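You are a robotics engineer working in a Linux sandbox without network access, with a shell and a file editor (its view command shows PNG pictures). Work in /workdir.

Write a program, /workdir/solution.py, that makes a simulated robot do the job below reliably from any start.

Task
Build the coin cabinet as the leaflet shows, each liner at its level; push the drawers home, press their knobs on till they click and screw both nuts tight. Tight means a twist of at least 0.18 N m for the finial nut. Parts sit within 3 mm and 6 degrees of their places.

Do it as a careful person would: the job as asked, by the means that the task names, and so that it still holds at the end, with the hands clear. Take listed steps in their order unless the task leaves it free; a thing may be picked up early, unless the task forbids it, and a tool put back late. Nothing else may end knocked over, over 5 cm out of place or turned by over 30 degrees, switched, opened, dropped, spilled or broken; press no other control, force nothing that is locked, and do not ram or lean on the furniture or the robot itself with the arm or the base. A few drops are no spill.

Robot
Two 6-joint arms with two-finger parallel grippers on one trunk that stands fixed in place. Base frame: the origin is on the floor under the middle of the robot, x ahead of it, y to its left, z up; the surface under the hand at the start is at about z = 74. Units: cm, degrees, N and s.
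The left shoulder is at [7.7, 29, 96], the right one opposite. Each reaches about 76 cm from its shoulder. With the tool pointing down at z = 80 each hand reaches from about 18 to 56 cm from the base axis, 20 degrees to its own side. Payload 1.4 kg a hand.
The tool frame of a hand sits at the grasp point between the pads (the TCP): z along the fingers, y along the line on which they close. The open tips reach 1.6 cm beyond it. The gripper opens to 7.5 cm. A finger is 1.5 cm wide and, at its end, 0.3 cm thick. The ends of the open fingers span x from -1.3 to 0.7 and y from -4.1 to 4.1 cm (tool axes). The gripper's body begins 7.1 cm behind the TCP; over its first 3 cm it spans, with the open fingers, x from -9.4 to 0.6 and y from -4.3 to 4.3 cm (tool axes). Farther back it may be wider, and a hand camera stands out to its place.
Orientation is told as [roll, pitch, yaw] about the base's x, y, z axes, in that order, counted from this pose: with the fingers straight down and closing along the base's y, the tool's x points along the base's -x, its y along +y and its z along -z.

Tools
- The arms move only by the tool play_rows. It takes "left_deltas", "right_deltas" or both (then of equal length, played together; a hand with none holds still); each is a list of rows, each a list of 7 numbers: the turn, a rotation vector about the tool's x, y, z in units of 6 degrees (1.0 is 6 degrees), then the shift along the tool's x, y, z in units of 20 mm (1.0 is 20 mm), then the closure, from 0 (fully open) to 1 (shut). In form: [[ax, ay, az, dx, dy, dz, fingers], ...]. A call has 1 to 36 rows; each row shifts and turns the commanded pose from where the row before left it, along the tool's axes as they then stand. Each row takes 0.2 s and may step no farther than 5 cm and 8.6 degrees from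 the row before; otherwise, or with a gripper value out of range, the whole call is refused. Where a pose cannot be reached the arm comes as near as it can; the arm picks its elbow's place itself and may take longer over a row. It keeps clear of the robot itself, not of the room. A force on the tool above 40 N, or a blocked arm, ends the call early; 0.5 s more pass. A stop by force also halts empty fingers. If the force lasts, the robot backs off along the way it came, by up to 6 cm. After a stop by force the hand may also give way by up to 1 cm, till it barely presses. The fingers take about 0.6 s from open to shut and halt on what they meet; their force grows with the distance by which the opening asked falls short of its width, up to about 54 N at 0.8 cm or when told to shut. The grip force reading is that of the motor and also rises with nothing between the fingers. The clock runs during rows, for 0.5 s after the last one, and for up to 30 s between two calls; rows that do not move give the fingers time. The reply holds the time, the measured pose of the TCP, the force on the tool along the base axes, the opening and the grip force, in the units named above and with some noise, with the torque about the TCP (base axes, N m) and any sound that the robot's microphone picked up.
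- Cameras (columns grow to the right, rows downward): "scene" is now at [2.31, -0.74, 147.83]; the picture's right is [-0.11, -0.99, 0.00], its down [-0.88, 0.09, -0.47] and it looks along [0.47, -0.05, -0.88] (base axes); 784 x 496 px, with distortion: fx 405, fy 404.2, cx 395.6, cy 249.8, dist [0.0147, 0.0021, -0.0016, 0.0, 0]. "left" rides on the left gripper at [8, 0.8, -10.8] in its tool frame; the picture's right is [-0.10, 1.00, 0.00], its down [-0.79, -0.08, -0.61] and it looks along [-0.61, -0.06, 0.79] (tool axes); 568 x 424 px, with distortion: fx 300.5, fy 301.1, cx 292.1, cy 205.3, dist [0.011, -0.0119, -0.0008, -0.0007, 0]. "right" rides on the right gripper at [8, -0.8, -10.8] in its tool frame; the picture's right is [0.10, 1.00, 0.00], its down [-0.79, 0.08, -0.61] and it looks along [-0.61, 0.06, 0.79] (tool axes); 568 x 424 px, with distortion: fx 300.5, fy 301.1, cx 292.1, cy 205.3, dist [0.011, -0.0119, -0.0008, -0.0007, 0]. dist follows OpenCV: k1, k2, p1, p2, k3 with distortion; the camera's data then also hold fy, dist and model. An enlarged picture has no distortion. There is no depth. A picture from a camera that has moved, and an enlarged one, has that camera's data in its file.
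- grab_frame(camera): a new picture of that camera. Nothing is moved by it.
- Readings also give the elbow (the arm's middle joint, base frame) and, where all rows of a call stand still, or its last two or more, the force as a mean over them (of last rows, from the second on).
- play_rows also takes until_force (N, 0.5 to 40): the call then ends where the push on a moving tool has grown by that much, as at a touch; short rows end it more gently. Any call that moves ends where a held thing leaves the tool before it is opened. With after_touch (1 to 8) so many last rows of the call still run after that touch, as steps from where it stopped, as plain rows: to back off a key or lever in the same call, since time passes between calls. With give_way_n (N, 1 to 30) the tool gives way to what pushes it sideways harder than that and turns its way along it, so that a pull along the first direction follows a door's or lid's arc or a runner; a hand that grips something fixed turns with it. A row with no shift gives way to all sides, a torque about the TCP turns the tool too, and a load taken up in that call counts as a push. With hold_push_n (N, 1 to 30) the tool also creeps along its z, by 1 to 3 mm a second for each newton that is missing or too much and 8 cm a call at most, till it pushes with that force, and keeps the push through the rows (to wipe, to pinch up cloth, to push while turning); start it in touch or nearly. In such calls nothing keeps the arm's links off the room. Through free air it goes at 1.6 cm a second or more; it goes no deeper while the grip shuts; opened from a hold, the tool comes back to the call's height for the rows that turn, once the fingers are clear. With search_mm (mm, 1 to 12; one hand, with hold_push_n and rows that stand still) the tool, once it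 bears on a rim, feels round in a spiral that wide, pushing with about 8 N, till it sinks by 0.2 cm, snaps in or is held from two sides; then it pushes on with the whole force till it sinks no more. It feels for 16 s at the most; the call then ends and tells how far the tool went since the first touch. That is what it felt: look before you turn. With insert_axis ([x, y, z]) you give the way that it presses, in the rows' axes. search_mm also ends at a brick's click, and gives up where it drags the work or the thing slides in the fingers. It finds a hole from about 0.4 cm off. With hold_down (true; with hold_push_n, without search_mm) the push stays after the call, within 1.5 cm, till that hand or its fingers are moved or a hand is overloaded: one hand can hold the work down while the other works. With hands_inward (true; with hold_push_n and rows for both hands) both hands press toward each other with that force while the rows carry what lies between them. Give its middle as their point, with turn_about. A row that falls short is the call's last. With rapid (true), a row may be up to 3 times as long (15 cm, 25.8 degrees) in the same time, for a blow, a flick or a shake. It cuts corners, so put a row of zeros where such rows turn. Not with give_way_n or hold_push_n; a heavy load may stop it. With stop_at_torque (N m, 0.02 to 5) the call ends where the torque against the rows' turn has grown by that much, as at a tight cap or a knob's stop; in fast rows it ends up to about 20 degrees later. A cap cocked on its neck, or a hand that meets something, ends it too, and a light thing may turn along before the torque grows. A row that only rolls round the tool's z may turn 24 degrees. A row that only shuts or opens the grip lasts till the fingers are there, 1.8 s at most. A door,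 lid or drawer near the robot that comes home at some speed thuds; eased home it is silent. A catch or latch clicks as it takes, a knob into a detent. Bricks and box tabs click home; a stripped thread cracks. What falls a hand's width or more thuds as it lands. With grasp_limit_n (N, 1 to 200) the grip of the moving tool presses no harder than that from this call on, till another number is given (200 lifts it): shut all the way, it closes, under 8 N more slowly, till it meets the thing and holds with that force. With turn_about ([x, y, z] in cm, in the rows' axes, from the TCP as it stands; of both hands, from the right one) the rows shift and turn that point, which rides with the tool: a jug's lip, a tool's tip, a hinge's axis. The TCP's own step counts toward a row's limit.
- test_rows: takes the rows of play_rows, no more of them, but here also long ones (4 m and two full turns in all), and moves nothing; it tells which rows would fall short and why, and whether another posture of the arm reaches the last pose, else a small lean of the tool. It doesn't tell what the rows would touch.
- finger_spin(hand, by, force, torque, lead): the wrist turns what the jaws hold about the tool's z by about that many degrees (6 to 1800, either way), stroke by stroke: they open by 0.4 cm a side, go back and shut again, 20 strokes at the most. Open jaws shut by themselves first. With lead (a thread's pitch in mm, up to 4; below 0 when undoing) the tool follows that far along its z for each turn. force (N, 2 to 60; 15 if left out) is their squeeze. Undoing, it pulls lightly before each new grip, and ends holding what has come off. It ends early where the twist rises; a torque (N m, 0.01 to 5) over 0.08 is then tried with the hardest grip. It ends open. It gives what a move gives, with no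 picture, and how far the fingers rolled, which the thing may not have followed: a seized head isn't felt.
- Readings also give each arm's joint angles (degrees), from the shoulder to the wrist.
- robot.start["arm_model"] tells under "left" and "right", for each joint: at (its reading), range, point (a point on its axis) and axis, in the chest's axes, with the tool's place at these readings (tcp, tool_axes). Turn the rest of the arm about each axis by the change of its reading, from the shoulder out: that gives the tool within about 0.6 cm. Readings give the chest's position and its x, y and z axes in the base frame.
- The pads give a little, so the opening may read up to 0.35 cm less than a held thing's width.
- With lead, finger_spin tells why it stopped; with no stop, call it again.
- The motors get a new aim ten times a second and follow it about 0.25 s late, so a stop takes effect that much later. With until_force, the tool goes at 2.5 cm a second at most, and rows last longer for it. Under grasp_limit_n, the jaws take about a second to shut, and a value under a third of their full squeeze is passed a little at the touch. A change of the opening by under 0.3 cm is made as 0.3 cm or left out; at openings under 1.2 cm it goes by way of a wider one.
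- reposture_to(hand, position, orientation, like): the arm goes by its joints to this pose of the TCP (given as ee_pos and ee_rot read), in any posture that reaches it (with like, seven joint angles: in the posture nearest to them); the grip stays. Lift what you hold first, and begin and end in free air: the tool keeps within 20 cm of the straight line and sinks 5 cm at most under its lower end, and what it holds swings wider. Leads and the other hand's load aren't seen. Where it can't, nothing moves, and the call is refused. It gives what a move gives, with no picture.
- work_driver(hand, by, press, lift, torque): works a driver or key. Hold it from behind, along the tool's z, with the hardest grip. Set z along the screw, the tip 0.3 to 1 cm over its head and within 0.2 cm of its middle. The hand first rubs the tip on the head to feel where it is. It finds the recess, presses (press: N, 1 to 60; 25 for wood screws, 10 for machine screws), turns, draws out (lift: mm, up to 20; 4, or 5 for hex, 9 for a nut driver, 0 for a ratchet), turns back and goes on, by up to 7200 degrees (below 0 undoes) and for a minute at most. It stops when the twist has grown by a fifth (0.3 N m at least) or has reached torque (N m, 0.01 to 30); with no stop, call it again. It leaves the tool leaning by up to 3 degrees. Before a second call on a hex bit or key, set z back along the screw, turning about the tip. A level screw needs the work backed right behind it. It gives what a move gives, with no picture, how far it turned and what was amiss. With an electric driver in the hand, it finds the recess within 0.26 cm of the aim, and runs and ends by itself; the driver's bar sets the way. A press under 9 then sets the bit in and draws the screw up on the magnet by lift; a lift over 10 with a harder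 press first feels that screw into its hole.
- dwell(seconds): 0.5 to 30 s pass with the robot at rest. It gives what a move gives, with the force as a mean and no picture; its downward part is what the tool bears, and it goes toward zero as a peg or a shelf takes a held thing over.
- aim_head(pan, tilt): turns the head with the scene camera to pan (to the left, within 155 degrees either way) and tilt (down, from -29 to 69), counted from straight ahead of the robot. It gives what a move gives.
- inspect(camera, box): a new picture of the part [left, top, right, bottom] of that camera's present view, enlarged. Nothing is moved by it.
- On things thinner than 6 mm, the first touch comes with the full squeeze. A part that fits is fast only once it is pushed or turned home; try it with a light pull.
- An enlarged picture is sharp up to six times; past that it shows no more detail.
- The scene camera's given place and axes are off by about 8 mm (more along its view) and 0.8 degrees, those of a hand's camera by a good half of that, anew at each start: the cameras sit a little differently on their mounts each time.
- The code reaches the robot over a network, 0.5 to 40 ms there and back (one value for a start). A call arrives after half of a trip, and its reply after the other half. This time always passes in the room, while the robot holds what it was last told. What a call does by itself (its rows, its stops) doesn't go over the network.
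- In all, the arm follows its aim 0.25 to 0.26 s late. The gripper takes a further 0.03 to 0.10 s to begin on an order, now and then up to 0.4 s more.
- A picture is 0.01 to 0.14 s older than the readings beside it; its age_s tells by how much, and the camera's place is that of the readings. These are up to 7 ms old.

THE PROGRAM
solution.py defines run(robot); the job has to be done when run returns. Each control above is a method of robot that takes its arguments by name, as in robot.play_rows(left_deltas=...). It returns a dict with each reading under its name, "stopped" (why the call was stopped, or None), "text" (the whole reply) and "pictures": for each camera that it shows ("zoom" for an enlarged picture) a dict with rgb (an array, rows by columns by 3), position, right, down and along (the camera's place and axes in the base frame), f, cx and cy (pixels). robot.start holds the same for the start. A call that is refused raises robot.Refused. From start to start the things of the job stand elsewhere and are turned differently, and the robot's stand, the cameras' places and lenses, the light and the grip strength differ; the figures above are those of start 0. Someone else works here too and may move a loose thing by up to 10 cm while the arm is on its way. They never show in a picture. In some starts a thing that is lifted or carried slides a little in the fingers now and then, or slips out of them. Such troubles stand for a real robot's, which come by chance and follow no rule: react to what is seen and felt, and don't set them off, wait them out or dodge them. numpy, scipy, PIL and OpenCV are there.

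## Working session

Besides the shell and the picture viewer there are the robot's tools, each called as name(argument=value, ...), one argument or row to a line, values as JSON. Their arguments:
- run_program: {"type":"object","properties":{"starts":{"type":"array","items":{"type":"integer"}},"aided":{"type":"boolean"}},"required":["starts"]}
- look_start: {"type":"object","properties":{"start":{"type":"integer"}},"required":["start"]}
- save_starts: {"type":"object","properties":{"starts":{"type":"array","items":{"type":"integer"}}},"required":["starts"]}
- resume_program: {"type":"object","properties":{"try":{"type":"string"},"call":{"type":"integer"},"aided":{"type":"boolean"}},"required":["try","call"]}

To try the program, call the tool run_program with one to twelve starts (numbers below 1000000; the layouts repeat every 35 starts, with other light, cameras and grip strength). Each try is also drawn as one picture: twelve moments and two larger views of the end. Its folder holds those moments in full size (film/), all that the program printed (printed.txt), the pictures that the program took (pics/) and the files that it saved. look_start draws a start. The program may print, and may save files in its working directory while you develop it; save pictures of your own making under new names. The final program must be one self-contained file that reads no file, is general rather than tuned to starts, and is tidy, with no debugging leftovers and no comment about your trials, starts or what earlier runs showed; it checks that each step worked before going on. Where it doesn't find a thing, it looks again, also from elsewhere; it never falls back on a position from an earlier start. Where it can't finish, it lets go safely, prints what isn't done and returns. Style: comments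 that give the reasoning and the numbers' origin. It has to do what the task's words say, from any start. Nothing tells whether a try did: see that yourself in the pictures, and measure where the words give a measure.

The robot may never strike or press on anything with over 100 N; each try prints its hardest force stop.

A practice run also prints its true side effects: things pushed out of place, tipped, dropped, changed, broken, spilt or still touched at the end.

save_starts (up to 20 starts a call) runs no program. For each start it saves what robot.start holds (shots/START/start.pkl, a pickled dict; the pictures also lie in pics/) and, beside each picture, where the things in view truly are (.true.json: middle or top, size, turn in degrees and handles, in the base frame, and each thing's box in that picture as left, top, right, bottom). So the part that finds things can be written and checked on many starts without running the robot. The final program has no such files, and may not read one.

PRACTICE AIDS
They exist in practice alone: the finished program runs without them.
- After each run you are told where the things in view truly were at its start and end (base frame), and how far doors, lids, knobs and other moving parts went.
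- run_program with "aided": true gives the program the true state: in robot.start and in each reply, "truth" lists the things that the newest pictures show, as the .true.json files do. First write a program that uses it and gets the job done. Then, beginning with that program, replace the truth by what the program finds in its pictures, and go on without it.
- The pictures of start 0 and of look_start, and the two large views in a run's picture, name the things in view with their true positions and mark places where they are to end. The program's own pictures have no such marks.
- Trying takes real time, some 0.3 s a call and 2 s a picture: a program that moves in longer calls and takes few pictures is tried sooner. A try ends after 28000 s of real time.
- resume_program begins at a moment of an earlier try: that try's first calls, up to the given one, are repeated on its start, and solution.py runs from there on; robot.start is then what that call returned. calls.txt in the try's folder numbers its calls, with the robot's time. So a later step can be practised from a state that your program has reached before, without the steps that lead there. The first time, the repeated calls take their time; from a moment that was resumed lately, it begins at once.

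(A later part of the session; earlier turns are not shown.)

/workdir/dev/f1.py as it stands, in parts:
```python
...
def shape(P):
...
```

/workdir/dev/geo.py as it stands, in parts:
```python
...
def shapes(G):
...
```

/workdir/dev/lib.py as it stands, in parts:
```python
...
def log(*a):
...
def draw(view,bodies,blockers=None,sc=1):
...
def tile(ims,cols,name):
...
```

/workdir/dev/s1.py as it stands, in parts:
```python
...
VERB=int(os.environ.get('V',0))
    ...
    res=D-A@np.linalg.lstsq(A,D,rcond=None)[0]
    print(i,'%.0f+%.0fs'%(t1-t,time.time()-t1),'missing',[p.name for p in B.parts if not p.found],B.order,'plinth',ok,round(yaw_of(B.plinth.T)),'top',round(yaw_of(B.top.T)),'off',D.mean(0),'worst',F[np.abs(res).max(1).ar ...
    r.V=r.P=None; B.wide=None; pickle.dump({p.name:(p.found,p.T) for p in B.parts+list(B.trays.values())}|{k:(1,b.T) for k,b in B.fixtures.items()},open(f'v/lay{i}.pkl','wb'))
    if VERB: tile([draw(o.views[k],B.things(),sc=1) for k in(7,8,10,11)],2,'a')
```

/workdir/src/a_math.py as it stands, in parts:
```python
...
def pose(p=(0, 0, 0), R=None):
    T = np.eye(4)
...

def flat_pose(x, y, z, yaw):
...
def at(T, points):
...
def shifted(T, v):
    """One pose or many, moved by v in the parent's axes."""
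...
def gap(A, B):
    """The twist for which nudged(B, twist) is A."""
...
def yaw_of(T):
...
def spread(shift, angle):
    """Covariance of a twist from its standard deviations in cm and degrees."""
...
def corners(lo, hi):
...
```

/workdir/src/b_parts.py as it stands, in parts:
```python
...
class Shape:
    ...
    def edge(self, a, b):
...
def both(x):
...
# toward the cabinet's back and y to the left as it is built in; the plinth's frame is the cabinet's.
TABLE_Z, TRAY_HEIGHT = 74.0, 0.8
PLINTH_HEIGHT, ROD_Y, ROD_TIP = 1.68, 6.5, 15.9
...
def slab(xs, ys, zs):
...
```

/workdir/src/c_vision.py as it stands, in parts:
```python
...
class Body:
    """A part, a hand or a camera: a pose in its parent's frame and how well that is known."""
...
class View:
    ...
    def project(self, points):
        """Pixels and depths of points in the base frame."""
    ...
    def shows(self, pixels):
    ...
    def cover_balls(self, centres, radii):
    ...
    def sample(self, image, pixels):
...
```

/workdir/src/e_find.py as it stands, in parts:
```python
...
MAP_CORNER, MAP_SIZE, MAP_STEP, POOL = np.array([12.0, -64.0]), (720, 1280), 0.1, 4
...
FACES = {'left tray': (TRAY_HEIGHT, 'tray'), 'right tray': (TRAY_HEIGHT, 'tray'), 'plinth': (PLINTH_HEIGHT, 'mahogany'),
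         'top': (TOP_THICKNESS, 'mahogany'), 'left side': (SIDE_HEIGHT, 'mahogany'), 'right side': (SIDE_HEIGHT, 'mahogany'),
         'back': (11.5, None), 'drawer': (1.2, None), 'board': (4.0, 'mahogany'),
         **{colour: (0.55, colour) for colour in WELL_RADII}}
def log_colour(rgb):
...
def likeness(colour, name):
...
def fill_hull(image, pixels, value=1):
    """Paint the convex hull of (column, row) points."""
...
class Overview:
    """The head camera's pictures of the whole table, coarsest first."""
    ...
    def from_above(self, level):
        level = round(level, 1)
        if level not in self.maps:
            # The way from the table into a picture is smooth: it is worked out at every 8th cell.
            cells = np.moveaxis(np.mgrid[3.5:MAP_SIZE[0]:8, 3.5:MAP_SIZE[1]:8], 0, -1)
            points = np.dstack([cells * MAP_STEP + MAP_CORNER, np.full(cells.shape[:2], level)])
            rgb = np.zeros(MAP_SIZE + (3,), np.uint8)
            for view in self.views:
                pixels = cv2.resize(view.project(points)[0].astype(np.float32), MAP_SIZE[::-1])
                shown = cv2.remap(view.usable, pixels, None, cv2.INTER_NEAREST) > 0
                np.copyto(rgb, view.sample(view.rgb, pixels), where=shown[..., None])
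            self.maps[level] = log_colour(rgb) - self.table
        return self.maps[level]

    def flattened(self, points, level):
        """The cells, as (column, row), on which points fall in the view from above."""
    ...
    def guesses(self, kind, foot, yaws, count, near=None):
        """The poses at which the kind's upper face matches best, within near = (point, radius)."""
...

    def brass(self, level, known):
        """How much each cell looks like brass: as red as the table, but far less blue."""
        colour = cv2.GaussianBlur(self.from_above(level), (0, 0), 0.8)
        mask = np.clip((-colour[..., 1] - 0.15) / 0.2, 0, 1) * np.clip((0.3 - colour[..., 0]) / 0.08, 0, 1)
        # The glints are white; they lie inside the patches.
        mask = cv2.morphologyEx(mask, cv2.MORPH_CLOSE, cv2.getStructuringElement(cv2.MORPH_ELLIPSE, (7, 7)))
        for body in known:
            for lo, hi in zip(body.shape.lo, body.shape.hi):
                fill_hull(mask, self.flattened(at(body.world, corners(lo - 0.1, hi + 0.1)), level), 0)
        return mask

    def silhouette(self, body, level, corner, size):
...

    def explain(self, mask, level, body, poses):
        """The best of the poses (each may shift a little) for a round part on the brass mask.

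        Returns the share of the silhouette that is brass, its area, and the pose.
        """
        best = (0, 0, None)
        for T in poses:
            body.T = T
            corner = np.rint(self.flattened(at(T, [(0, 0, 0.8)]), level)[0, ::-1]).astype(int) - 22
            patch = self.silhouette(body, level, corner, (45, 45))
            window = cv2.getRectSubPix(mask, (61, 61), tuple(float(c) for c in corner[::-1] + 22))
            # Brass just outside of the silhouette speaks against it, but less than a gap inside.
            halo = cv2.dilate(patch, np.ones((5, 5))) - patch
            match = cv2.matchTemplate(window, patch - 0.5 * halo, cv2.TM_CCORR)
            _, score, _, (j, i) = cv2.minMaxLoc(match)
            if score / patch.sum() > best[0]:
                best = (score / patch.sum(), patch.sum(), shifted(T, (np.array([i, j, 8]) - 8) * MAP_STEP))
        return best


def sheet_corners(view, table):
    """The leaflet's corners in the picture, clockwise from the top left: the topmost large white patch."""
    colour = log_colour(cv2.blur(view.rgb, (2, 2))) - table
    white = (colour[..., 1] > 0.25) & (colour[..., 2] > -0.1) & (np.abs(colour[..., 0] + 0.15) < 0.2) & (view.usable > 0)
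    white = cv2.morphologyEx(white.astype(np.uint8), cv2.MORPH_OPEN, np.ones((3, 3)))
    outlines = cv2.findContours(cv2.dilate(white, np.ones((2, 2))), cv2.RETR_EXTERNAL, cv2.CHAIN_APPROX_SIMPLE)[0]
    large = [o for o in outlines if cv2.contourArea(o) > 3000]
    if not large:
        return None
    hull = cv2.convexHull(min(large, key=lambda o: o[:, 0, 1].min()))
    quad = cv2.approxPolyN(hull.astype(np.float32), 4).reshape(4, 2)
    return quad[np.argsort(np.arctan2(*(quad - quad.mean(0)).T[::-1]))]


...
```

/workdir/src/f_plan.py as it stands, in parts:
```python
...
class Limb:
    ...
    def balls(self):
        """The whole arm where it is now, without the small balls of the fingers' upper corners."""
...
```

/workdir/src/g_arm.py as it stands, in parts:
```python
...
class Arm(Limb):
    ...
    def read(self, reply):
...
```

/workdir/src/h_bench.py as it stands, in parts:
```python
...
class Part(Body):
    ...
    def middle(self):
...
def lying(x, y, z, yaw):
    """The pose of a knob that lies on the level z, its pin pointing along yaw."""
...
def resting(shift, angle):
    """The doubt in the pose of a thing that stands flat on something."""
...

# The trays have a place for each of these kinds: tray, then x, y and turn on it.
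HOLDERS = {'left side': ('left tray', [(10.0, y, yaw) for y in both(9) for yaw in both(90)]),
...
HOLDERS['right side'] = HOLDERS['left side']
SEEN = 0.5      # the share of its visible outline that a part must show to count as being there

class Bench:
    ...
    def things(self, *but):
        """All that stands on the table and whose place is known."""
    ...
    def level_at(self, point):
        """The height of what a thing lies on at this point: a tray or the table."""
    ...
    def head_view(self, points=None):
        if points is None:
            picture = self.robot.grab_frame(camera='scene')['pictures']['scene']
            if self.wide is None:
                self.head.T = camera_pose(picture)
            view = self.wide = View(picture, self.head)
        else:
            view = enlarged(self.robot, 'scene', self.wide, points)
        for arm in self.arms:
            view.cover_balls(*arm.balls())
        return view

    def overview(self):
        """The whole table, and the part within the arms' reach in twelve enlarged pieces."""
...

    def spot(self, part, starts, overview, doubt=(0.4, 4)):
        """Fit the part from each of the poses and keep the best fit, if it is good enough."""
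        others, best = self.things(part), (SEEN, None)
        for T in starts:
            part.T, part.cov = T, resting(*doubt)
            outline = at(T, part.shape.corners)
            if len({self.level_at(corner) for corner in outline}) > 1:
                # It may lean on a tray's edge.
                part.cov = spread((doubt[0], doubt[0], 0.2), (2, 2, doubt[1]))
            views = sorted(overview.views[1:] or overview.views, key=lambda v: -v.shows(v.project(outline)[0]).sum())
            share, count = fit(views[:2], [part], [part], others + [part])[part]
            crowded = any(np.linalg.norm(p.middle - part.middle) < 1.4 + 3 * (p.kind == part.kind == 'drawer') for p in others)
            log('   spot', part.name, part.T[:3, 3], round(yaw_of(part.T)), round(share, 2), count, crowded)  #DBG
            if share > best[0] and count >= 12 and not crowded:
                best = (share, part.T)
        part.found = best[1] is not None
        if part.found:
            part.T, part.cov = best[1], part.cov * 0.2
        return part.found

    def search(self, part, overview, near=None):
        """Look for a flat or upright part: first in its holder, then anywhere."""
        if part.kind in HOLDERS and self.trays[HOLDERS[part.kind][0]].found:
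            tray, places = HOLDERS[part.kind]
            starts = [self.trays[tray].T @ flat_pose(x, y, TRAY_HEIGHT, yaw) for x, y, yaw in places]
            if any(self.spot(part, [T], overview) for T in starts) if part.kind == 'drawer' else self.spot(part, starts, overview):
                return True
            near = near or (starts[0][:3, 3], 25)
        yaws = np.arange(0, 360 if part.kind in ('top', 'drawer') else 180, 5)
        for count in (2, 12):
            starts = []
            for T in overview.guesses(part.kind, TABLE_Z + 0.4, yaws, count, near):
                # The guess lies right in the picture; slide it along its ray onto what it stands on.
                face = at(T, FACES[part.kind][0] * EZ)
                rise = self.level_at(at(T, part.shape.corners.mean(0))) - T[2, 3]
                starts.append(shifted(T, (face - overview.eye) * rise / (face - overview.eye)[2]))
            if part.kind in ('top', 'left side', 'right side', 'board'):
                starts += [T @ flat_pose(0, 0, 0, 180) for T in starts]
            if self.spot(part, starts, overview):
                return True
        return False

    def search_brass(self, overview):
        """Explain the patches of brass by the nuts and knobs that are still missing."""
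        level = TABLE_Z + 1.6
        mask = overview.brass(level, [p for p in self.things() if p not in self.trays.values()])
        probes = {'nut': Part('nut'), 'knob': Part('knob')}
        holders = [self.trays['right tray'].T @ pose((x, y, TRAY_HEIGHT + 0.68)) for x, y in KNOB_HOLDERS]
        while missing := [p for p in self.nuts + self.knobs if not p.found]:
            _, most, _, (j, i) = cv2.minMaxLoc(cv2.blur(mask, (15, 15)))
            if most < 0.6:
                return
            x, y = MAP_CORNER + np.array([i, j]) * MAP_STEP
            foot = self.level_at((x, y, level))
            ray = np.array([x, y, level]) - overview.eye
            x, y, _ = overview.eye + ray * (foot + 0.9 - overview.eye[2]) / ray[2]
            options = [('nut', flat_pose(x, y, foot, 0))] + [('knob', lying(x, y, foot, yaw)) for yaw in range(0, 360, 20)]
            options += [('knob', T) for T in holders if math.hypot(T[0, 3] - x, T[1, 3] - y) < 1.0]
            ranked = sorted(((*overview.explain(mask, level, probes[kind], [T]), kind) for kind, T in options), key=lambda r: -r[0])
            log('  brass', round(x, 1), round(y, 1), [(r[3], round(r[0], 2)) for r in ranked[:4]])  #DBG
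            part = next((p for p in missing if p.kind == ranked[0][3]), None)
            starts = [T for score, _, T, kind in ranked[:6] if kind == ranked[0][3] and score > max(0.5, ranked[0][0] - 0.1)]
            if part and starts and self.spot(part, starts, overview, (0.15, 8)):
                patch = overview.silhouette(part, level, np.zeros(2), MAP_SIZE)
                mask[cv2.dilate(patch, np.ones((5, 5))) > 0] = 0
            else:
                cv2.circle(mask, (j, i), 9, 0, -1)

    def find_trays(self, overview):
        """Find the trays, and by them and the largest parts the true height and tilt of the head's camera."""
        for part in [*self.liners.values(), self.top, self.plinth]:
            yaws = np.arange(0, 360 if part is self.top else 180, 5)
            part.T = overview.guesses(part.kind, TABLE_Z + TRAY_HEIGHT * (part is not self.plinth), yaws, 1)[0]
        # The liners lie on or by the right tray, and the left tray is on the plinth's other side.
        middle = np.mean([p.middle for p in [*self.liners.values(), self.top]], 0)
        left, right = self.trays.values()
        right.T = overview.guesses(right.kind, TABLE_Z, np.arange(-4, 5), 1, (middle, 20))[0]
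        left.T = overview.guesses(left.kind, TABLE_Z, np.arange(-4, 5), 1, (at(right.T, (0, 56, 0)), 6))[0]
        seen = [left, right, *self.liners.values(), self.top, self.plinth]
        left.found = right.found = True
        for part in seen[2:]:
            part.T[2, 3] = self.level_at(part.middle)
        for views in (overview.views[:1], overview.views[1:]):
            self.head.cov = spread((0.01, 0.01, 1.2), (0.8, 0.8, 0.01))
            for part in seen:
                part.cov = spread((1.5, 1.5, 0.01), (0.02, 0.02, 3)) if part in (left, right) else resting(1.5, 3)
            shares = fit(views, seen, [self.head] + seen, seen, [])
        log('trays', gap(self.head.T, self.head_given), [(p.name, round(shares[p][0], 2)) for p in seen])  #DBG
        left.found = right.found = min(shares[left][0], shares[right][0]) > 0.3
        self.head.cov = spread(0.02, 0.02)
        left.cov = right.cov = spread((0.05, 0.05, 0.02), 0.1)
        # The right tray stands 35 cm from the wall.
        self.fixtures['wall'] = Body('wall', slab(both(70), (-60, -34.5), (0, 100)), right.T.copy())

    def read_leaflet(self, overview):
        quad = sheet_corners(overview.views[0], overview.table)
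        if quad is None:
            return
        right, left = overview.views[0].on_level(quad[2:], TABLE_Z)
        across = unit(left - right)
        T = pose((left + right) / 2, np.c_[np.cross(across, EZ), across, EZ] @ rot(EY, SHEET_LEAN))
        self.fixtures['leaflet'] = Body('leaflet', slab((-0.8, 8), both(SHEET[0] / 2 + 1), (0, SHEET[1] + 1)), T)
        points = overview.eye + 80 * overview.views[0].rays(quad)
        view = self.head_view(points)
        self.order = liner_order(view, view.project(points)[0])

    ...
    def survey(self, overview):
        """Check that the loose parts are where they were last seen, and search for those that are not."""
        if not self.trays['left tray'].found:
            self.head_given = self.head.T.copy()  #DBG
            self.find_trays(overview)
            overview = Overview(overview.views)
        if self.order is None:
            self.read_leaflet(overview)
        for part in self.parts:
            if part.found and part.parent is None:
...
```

```bash
cd /workdir; python - <<'E'
s=open('src/e_find.py').read()
a=s.index("    def explain("); b=s.index("def sheet_corners")
s=s[:a]+'''    def explain(self, mask, level, body):
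        """Shift a round part onto the brass near it. Returns how well they agree, from 0 to 1."""
        corner = np.rint(self.flattened(at(body.T, [(0, 0, 0.8)]), level)[0, ::-1]).astype(int) - 30
        patch = self.silhouette(body, level, corner, (61, 61))
        window = cv2.getRectSubPix(mask, (77, 77), tuple(float(c) for c in corner[::-1] + 30))
        # Brass just outside of the silhouette speaks against it as much as a gap inside.
        halo = cv2.dilate(patch, cv2.getStructuringElement(cv2.MORPH_ELLIPSE, (13, 13))) - patch
        inside, outside = (cv2.matchTemplate(window, image, cv2.TM_CCORR) for image in (patch, halo))
        _, agreement, _, (j, i) = cv2.minMaxLoc(inside / (patch.sum() + outside))
        body.T = shifted(body.T, (np.array([i, j, 8]) - 8) * MAP_STEP)
        return agreement


'''+s[b:]
open('src/e_find.py','w').write(s)
s=open('src/h_bench.py').read()
a=s.index("        probes = {"); b=s.index("    def find_trays")
s=s[:a]+'''        holders = [self.trays['right tray'].T @ pose((x, y, TRAY_HEIGHT + 0.68)) for x, y in KNOB_HOLDERS]
        while missing := [p for p in self.nuts + self.knobs if not p.found]:
            _, most, _, (j, i) = cv2.minMaxLoc(cv2.GaussianBlur(mask, (0, 0), 7))
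            if most < 0.45:
                return
            ray = np.r_[MAP_CORNER + np.array([i, j]) * MAP_STEP, level] - overview.eye
            foot = self.level_at(overview.eye + ray)
            x, y, _ = overview.eye + ray * (foot + 1.0 - overview.eye[2]) / ray[2]
            options = [('nut', flat_pose(x, y, foot, 0))] + [('knob', lying(x, y, foot, yaw)) for yaw in range(0, 360, 15)]
            options += [('knob', T) for T in holders if math.hypot(T[0, 3] - x, T[1, 3] - y) < 0.8]
            ranked = []
            for kind, T in options:
                probe = Body(kind, SHAPES[kind], T)
                ranked.append((overview.explain(mask, level, probe), probe))
            ranked.sort(key=lambda entry: -entry[0])
            best, probe = ranked[0]
            log('  brass', round(x, 1), round(y, 1), [(p.name, '%.2f' % a, p.T[:3, 2].round(1)) for a, p in ranked[:3]])  #DBG
            part = next((p for p in missing if p.kind == probe.name), None)
            starts = [p.T for agreement, p in ranked[:5] if p.name == probe.name and agreement > best - 0.04]
            if part and best > 0.55 and self.spot(part, starts, overview, (0.05, 4)):
                patch = overview.silhouette(part, level, np.zeros(2), MAP_SIZE)
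                mask[cv2.dilate(patch, np.ones((5, 5))) > 0] = 0
            else:
                cv2.circle(mask, (j, i), 10, 0, -1)

'''+s[b:]
s=s.replace('''        right.T = overview.guesses(right.kind, TABLE_Z, np.arange(-4, 5), 1, (middle, 20))[0]
        left.T = overview.guesses(left.kind, TABLE_Z, np.arange(-4, 5), 1, (at(right.T, (0, 56, 0)), 6))[0]
''','''        right.T = overview.guesses(right.kind, TABLE_Z, np.arange(-4, 5), 1, (middle, 20))[0]
        left.T = overview.guesses(left.kind, TABLE_Z, np.arange(-4, 5), 1, (at(right.T, (-0.5, 56.5, 0)), 3))[0]
''').replace("# The liners lie on or by the right tray, and the left tray is on the plinth's other side.","# The liners lie on or by the right tray, and the left tray stands level with it.")
s=s.replace('''                part.cov = spread((doubt[0], doubt[0], 0.2), (2, 2, doubt[1]))''','''                part.cov = spread((doubt[0], doubt[0], 0.35), (2, 2, doubt[1]))''')
s=s.replace("others, best = self.things(part), (SEEN, None)","others, best = self.things(part), (0.4 if isinstance(part.shape, Turned) else SEEN, None)")
s=s.replace("SEEN = 0.5 ","SEEN = 0.7 ")
s=s.replace("""            if share > best[0] and count >= 12 and not crowded:
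                best = (share, part.T)
""","""            if share > best[0] and count >= 12 and not crowded:
                best = (share, part.T)
        part.share = best[0]  #DBG
""")
s=s.replace('''            if part.kind in ('top', 'left side', 'right side', 'board'):''','''            if part.kind in ('left side', 'right side', 'board'):''')
open('src/h_bench.py','w').write(s)
s=open('dev/s1.py').read()
s=s.replace(",flush=True)",",' '.join('%d'%(p.share*100) for p in B.parts if p.found),flush=True)").replace("B.order,","''.join(c[0] for c in B.order or '?'),")
s=s.replace("    if VERB: tile","""    ims=globals().setdefault('ims',[])
    for p in B.nuts+B.knobs:
        if p.found:
            v=max(o.views[1:],key=lambda v:-np.abs((v.project(p.middle)[0]-v.size/2)/v.size).max()); c=v.project(p.middle)[0]
            ims.append(cv2.getRectSubPix(draw(v,[p],sc=1),(90,90),tuple(map(float,c))))
        else: ims.append(np.zeros((90,90,3),np.uint8))
    tile(ims,12,'b')
    if VERB: tile""")
open('dev/s1.py','w').write(s)
E
python dev/s1.py 0 1 2 3 4 5 6 7 8 9 10 11
```

```text
0 5+11s missing [] grbo plinth True -2 top 0 off [0.63 0.35 0.07] worst top 0.3 92 88 90 94 96 95 92 94 85 97 98 95 97 98 100 98 82 84 86 70
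1 5+12s missing [] grbo plinth True 2 top 1 off [-0.09 -0.3   0.03] worst top 0.19 89 94 90 91 94 96 96 96 82 98 98 98 98 96 100 97 44 41 67 93
2 5+22s missing ['blue liner', 'orange liner', 'back'] grbo plinth True -3 top 0 off [-0.59  0.3   0.07] worst top 0.49 98 83 92 88 88 81 98 71 95 72 94 98 96 83 85 80 70
3 5+11s missing [] grbo plinth True 5 top 0 off [0.77 2.2  0.08] worst top 0.6 90 94 87 92 75 95 89 84 76 76 96 91 93 97 98 97 72 75 71 79
4 5+11s missing [] grbo plinth True 1 top 0 off [0.52 0.07 0.12] worst top 0.56 98 98 95 85 88 87 90 91 82 96 97 94 95 94 98 95 95 95 86 92
5 5+10s missing [] grbo plinth True 1 top -1 off [0.12 0.73 0.05] worst left side 0.41 91 89 87 98 95 95 91 83 83 97 98 97 98 98 97 91 82 74 81 70
6 5+12s missing [] grbo plinth True -5 top 2 off [ 0.65 -1.05  0.  ] worst left side 0.54 98 98 89 88 95 87 90 86 93 97 95 97 99 96 97 100 66 73 67 90
7 5+13s missing [] grbo plinth True 12 top -1 off [0.42 0.54 0.03] worst left side 0.53 97 92 89 85 87 97 95 83 90 98 98 97 98 96 100 96 74 67 79 96
8 4+12s missing [] grbo plinth True 9 top -1 off [-0.02 -0.35  0.03] worst right side 1.01 98 96 89 90 90 94 94 88 88 99 98 97 97 95 98 97 62 66 90 89
9 5+11s missing [] grbo plinth True 2 top 0 off [-0.97  0.5   0.05] worst left side 0.48 98 85 89 80 89 97 93 85 82 97 97 96 97 97 96 98 92 79 77 93
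10 5+12s missing [] grbo plinth True 79 top 0 off [-0.88 -0.05  0.12] worst red liner 0.73 98 98 91 90 97 81 92 81 78 95 97 95 96 97 100 95 45 75 90 87
11 5+11s missing [] grbo plinth True 1 top 0 off [-1.14  1.14  0.06] worst left side 0.46 89 89 87 88 96 96 94 88 93 96 96 96 98 96 95 95 85 80 65 91
```

View /workdir/v/b.png

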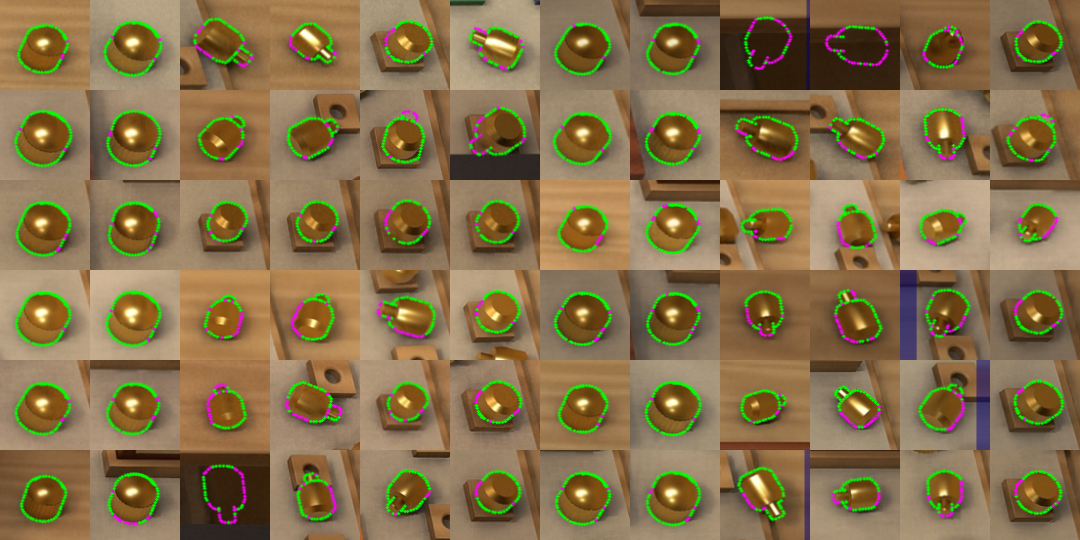

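```bash
cd /workdir; python - <<'E'
s=open('src/e_find.py').read()
s=s.replace('''        # The glints are white''','''        mask *= colour[..., 2] > -1.2
        # The glints are white''').replace('as red as the table, but far less blue."""','as red as the table, far less blue, and not dark."""')
open('src/e_find.py','w').write(s)
s=open('src/h_bench.py').read()
a=s.index("# The trays have a place"); b=s.index("SEEN = ")
s=s[:a]+'''# The trays have places for these kinds: the tray, then x, y, z and turn on it.
SIDE_HOLDERS = ('left tray', [(10.0, y, TRAY_HEIGHT, yaw) for y in both(9) for yaw in both(90)])
HOLDERS = {'left side': SIDE_HOLDERS, 'right side': SIDE_HOLDERS, 'back': ('left tray', [(15.2, 0, TRAY_HEIGHT, 0)]),
           'drawer': ('left tray', [(x, y, TRAY_HEIGHT, 0) for x in (-15.5, -3.1) for y in (7.5, -7.5)]),
           'top': ('right tray', [(10.8, 7.2, TOP_REST, 0)]), 'board': ('right tray', [(15.25, -9.54, TRAY_HEIGHT, 0)])}
'''+s[b:]
s=s.replace("flat_pose(x, y, TRAY_HEIGHT, yaw) for x, y, yaw in places]","flat_pose(*place) for place in places]")
s=s.replace("""        for part in seen[2:]:
            part.T[2, 3] = self.level_at(part.middle)
""","""        for part in seen[2:]:
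            part.T[2, 3] = TABLE_Z + TOP_REST if part is self.top else self.level_at(part.middle)
""").replace("TABLE_Z + TRAY_HEIGHT * (part is not self.plinth), yaws","TABLE_Z + {'top': TOP_REST, 'plinth': 0}.get(part.kind, TRAY_HEIGHT), yaws")
s=s.replace("""                ranked.append((overview.explain(mask, level, probe), probe))
""","""                # Where a holder explains the patch about as well, the knob stands in it.
                ranked.append((overview.explain(mask, level, probe) + 0.04 * (kind == 'knob' and T[2, 2] > 0.9), probe))
""")
open('src/h_bench.py','w').write(s)
s=open('src/b_parts.py').read()
s=s.replace("TABLE_Z, TRAY_HEIGHT = 74.0, 0.8","TABLE_Z, TRAY_HEIGHT, TOP_REST = 74.0, 0.8, 1.6")
open('src/b_parts.py','w').write(s)
E
python dev/s1.py 0 1 3 8 10; V=1 python dev/s1.py 2 | grep -v -e knob -e drawer -e green -e 'red l' | cut -c1-260 | head -60
```

```text
0 6+11s missing [] grbo plinth True -2 top 0 off [0.09 0.4  0.04] worst back 0.16 92 88 90 94 94 96 93 95 84 97 98 95 97 98 100 98 85 87 91 72
1 5+11s missing [] grbo plinth True 2 top 1 off [-0.9  -0.16  0.  ] worst orange liner 0.17 89 96 89 91 93 95 96 96 80 98 98 98 98 95 98 100 70 90 87 95
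3 5+12s missing [] grbo plinth True 5 top -1 off [0.76 2.14 0.03] worst left side 0.35 90 94 87 92 93 96 89 84 77 95 96 90 94 96 92 96 72 82 69 81
8 5+11s missing [] grbo plinth True 9 top 0 off [ 0.49 -0.31  0.02] worst left side 0.55 98 96 89 90 88 94 94 78 77 99 98 97 97 95 98 97 59 62 90 84
10 6+13s missing [] grbo plinth False -1 top 0 off [-1.01 -0.06 -0.28] worst plinth 4.16 98 98 90 89 96 90 92 81 78 95 97 95 96 96 100 93 77 90 87 86
   spot blue liner [ 32.65 -18.06  74.8 ] 0 0.93 851 True
   spot blue liner [ 32.65 -18.07  74.79] -180 1.0 203 True
   spot blue liner [ 32.65 -18.06  74.8 ] 0 0.93 851 True
   spot blue liner [ 32.65 -18.07  74.79] -180 1.0 203 True
   spot blue liner [32.64 -5.05 74.79] 0 0.58 396 True
   spot blue liner [32.64 -5.35 74.78] -180 0.55 455 True
   spot blue liner [ 32.65 -18.05  74.81] 0 0.93 765 True
   spot blue liner [ 32.64 -15.25  74.8 ] 0 0.41 201 False
   spot blue liner [76.01 23.64 74.  ] 2 0.38 174 False
   spot blue liner [75.64 33.29 74.01] -178 0.33 149 False
   spot blue liner [ 21.77 -17.96  75.11] 0 0.58 289 False
   spot blue liner [ 32.65 -14.75  74.79] -180 0.49 325 False
   spot blue liner [76.25 34.1  74.01] 15 0.37 165 False
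   spot blue liner [47.69 35.2  74.8 ] 33 0.39 207 False
   spot orange liner [ 21.84 -18.05  74.84] 0 0.63 351 False
   spot orange liner [ 21.83 -18.04  74.89] 180 0.64 357 False
   spot orange liner [ 21.84 -18.05  74.84] 0 0.63 351 False
   spot orange liner [ 21.83 -18.04  74.89] 180 0.64 357 False
   spot orange liner [ 32.62 -18.04  74.84] 0 0.59 306 True
   spot orange liner [ 32.65 -18.07  74.79] 180 0.62 256 True
   spot orange liner [32.65 -5.37 74.76] 0 0.53 320 True
   spot orange liner [32.65 -5.37 74.76] -180 0.52 316 True
   spot orange liner [ 24.35 -16.95  74.97] 91 0.3 73 False
   spot orange liner [ 24.42 -19.13  74.87] 91 0.24 135 False
   spot orange liner [47.46 35.04 74.8 ] 33 0.38 202 False
   spot orange liner [ 21.83 -18.05  74.86] 0 0.64 356 False
   spot orange liner [76.17 33.05 74.01] -178 0.28 135 False
   spot orange liner [76.19 33.46 74.  ] 2 0.35 168 False
   spot top [48.45 -7.65 75.6 ] 0 0.42 374 False
   spot top [45.24 -7.7  74.9 ] 0 0.88 666 False
   spot top [45.24 -7.7  74.9 ] 180 0.72 526 False
   spot plinth [40.45 13.57 74.02] 177 0.88 594 False
   spot plinth [40.52 13.63 73.91] -3 0.9 651 False
   spot left side [45.68 32.89 74.81] -90 0.39 470 False
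   spot left side [45.14 32.54 74.82] 90 0.43 225 False
   spot left side [45.7  50.13 74.8 ] -89 0.39 500 False
   spot left side [45.24 50.55 74.81] 90 0.39 215 False
   spot left side [43.83 50.34 74.78] 90 0.86 348 False
   spot left side [43.97 32.66 74.78] 90 0.82 287 False
   spot left side [43.94 50.43 74.75] -90 0.9 934 False
   spot left side [44.   32.67 74.79] -90 0.66 666 False
   spot right side [45.13 32.68 74.83] -90 0.37 225 False
   spot right side [46.4  33.37 74.81] 90 0.39 482 False
   spot right side [45.33 49.68 74.79] -90 0.39 207 False
   spot right side [45.28 50.6  74.79] 90 0.35 121 True
   spot right side [43.94 50.42 74.79] 90 0.65 636 True
   spot right side [44.01 32.52 74.76] 90 0.83 862 False
   spot right side [43.83 50.37 74.8 ] -90 0.68 135 True
   spot right side [43.98 32.66 74.79] -90 0.79 335 False
   spot back [51.25 42.83 74.8 ] -1 0.5 145 False
   spot back [43.57 50.4  74.8 ] -9 0.72 122 True
   spot back [44.74 33.18 74.8 ] 0 0.9 116 True
   spot back [43.57 50.4  74.8 ] -9 0.72 122 True
   spot back [44.74 33.18 74.8 ] 0 0.9 116 True
   spot back [40.33 41.97 74.8 ] 138 0.25 88 False
   spot back [37.35 27.43 74.68] 163 0.29 91 False
   spot back [39.44 29.22 74.69] 164 0.36 105 False
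   spot back [39.91 46.33 74.8 ] 172 0.4 131 False
   spot back [38.65 45.47 74.81] 166 0.27 112 False
   spot back [27.42 42.19 74.78] 180 0.38 164 False
```

View /workdir/v/a.png

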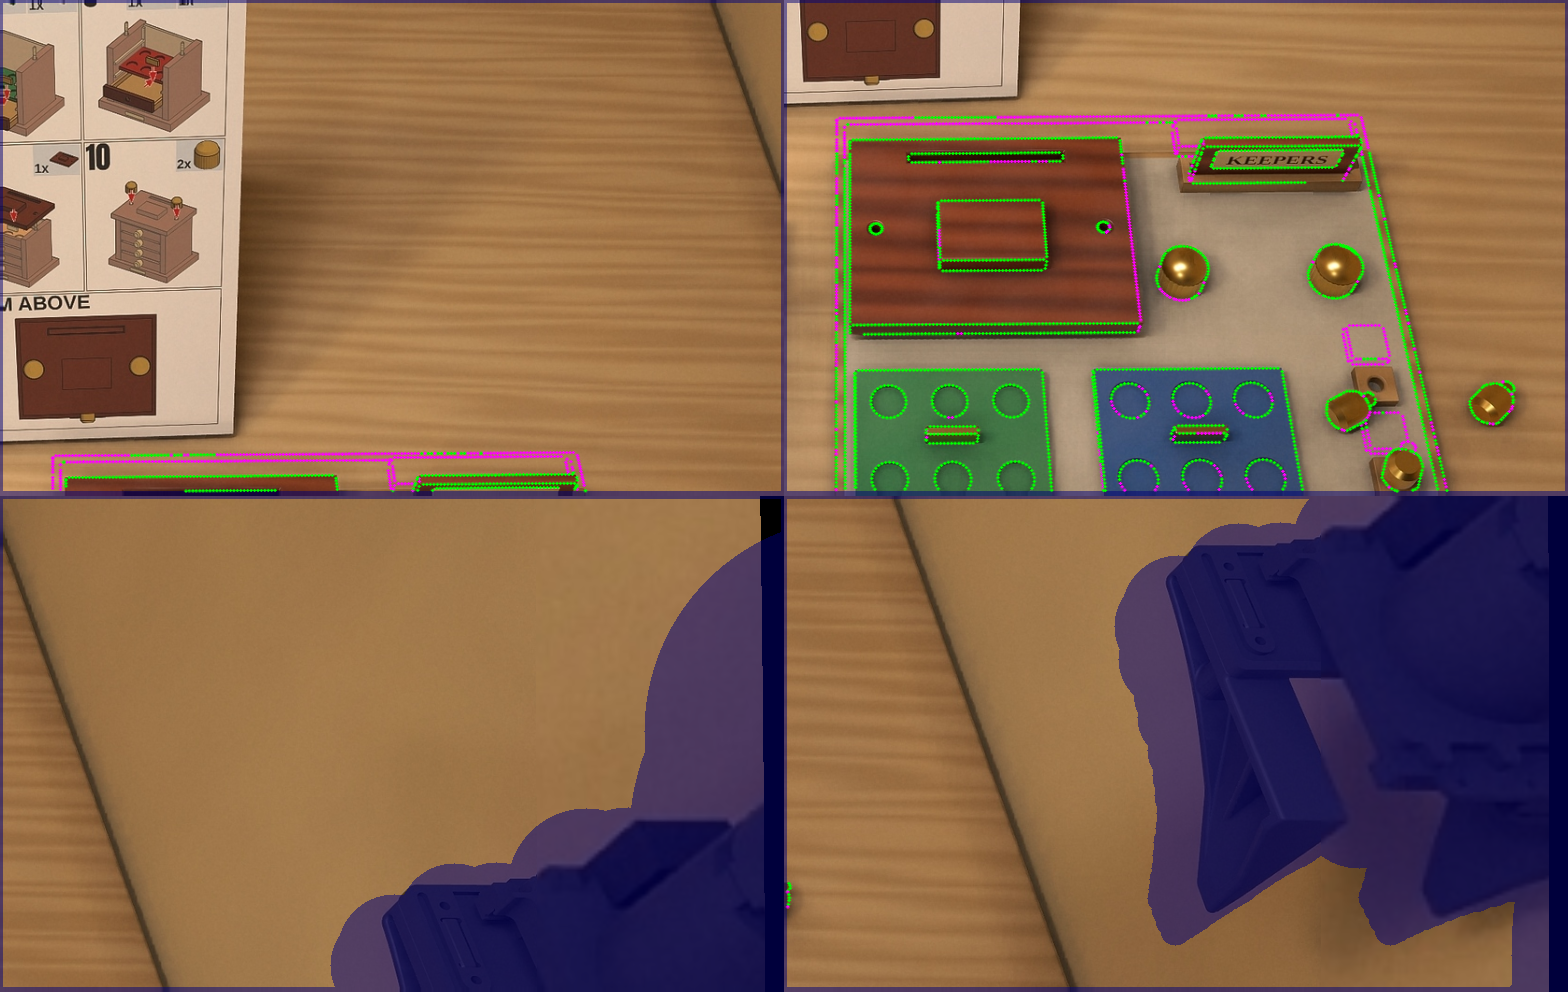

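```bash
cd /workdir; python - <<'E'
s=open('src/h_bench.py').read()
a=s.index("    def spot("); b=s.index("    def search(")
s=s[:a]+'''    def spot(self, part, starts, overview, doubt=(0.4, 4), enough=SEEN):
        """Fit the part from each of the poses and keep the best fit, if it is good enough."""
        others, best = self.things(part), None
        for T in starts:
            part.T, part.cov = T, resting(*doubt)
            outline = at(T, part.shape.corners)
            if len({self.level_at(corner) for corner in outline}) > 1:
                # It may lean on a tray's edge.
                part.cov = spread((doubt[0], doubt[0], 0.35), (2, 2, doubt[1]))
            views = sorted(overview.views[1:] or overview.views, key=lambda v: -v.shows(v.project(outline)[0]).sum())
            views = overview.views[:1] if part in self.trays.values() else views[:2]
            share, count = fit(views, [part], [part], others + [part])[part]
            crowded = any(np.linalg.norm(p.middle - part.middle) < 1.4 + 3 * (p.kind == part.kind == 'drawer') for p in others)
            log('   spot', part.name, part.T[:3, 3], round(yaw_of(part.T)), round(share, 2), count, crowded)  #DBG
            if share > enough and count >= 12 and not crowded and overview.coloured(part):
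                # Each sample that finds no edge outweighs three that do.
                merit = count * (1 - 3 * (1 - share) / share)
                if best is None or merit > best[0]:
                    best = (merit, part.T)
                    part.share = share  #DBG
        part.found = best is not None
        if part.found:
            part.T, part.cov = best[1], part.cov * 0.2
        return part.found

'''+s[b:]
a=s.index("    def find_trays("); b=s.index("    def read_leaflet(")
s=s[:a]+'''    def calibrate(self, views, seen):
        """The parts' known sizes and levels tell the true height and tilt of the head's camera."""
        self.head.cov = spread((0.01, 0.01, 1.2), (0.8, 0.8, 0.01))
        for part in seen:
            part.cov = part.cov + spread((1.5, 1.5, 0), (0, 0, 1))
        fit(views, seen, [self.head] + seen, seen, [])
        for body in [self.head] + seen:
            body.cov = body.found_cov * 0.1 + spread(0.02, 0.02)
        log('calibrated', gap(self.head.T, self.head_given) * (1, 1, 1, 57, 57, 57))  #DBG

    def find_trays(self, overview):
        """The trays, which have to be known first. The liners and the top show where the right one is."""
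        kit = [*self.liners.values(), self.top]
        for part in kit:
            foot = TABLE_Z + (TOP_REST if part is self.top else TRAY_HEIGHT)
            part.T = overview.guesses(part.kind, foot, np.arange(0, 360 if part is self.top else 180, 5), 1)[0]
            part.cov = spread((0.3, 0.3, 0.3), (0.5, 0.5, 2))
        for views in (overview.views[:1], overview.views[1:]):
            self.calibrate(views, kit)
        overview = Overview(overview.views)
        near = (np.mean([p.middle for p in kit], 0), 15)
        for tray in reversed(self.trays.values()):
            self.spot(tray, overview.guesses(tray.kind, TABLE_Z, np.arange(-4, 5), 6, near), overview, (0.4, 1), 0.35)
            # The left tray stands level with the right one.
            near = (at(tray.T, (0, 56.5, 0)), 3)
        # The wall is 35 cm to the right of the right tray's middle.
        self.fixtures['wall'] = Body('wall', slab(both(70), (-60, -34.5), (0, 100)), self.trays['right tray'].T.copy())
        return overview

'''+s[b:]
s=s.replace("""self.spot(part, starts, overview, (0.05, 4)):""","""self.spot(part, starts, overview, (0.05, 4), 0.4):""")
a=s.index("        if not self.trays['left tray'].found:")
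s=s[:a]+'''        first = not all(tray.found for tray in self.trays.values())
        if first:
            self.head_given = self.head.T.copy()  #DBG
            overview = self.find_trays(overview)
        if self.order is None:
            self.read_leaflet(overview)
        for part in self.parts:
            if part.found and part.parent is None:
                self.spot(part, [part.T], overview, (0.2, 2), 0.5)
        for part in self.parts:
            if not part.found and part.kind in FACES:
                self.search(part, overview)
        if first:
            self.calibrate(overview.views[1:], self.things())
            overview = Overview(overview.views)
        self.search_brass(overview)
'''
s=s.replace("""            view.cover_balls(*arm.balls())
""","""            view.cover_balls(*arm.balls())
        fill_hull(view.usable, view.project(corners((0, -42, 90), (15.9, 42, 90.4)))[0], 0)
""")
s=s.replace("for count in (2, 12):","for count in (4, 12):")
open('src/h_bench.py','w').write(s)
s=open('src/e_find.py').read()
s=s.replace('''    def brass(self''','''    def coloured(self, part):
        """Whether a liner has its own colour; the other parts are told apart by their shapes."""
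        if part.kind not in WELL_RADII:
            return True
        spots = [(x, y, 0.55) for x in (-3.5, -0.8, 0.8, 3.5) for y in (-4.5, -1.7, 1.7, 4.5)]
        view = self.views[0]
        colour = log_colour(view.sample(view.rgb, view.project(at(part.world, spots))[0])) - self.table
        return max(WELL_RADII, key=lambda name: likeness(colour, name).sum()) == part.kind

    def brass(self''')
s=s.replace('''            self.maps[level] = log_colour(rgb) - self.table
''','''            self.maps[level] = np.where(rgb.any(2, keepdims=True), log_colour(rgb) - self.table, np.float32(0))
''')
open('src/e_find.py','w').write(s)
E
sed -i 's/for k in(7,8,10,11)\],2/for k in(2,3,5,6)],2/' dev/s1.py
python dev/s1.py 0 1 2 3 4 5 > v/o1.txt & python dev/s1.py 6 7 8 9 10 11 > v/o2.txt; wait; cat v/o1.txt v/o2.txt
```

```text
0 6+24s missing [] grbo plinth True -2 top 0 off [ 0.13 -0.07 -0.02] worst plinth 0.24 92 88 88 93 95 96 93 96 96 97 96 98 98 97 100 95 84 85 85 72
1 6+23s missing [] grbo plinth True 2 top 1 off [-0.4  -0.26 -0.02] worst board 0.13 90 94 88 91 94 92 97 96 81 98 98 98 98 96 97 95 67 88 93 75
2 6+27s missing [] grbo plinth True -3 top 0 off [-1.25 -0.28 -0.02] worst right side 0.11 99 93 94 88 94 91 90 85 96 98 97 97 99 97 95 92 83 88 90 89
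3 7+24s missing [] grbo plinth True 5 top -1 off [ 0.44  0.65 -0.04] worst plinth 0.2 90 94 88 93 93 97 85 84 85 97 97 96 98 97 97 96 79 78 69 90
4 6+20s missing [] grbo plinth True 0 top 0 off [ 0.07 -0.49 -0.01] worst blue liner 0.16 99 98 96 85 97 92 92 93 88 98 97 98 98 93 98 94 92 95 92 85
5 5+30s missing [] grbo plinth True 1 top -1 off [-0.32  0.16 -0.03] worst back 0.81 91 88 87 98 96 95 84 81 82 98 96 98 97 99 97 94 83 78 84 73
6 6+23s missing [] grbo plinth True -4 top 2 off [ 0.27 -0.93 -0.07] worst board 0.11 98 98 89 88 95 85 86 86 93 97 96 98 98 96 97 98 67 71 59 90
7 6+22s missing [] grbo plinth True 12 top -1 off [ 0.45  0.37 -0.08] worst plinth 0.26 96 92 89 85 85 96 87 86 90 96 97 98 97 96 98 97 78 70 79 96
8 6+22s missing [] grbo plinth True 9 top -1 off [-0.16 -0.77 -0.06] worst plinth 0.18 98 97 90 90 90 94 87 86 88 98 98 98 98 96 98 94 64 63 88 89
9 6+22s missing [] grbo plinth True 2 top 0 off [-1.02 -0.02 -0.06] worst plinth 0.19 97 84 89 83 88 98 91 90 97 98 96 98 98 98 96 95 88 80 78 91
10 7+23s missing [] grbo plinth False 79 top 0 off [-1.12 -0.67 -0.02] worst orange liner 0.11 99 92 91 90 97 83 92 93 92 97 98 99 99 96 100 100 75 91 90 86
11 6+24s missing [] grbo plinth True 1 top 0 off [-1.19  0.29 -0.02] worst board 0.56 91 92 87 89 96 95 90 90 96 97 98 99 99 95 98 98 100 91 67 72
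```

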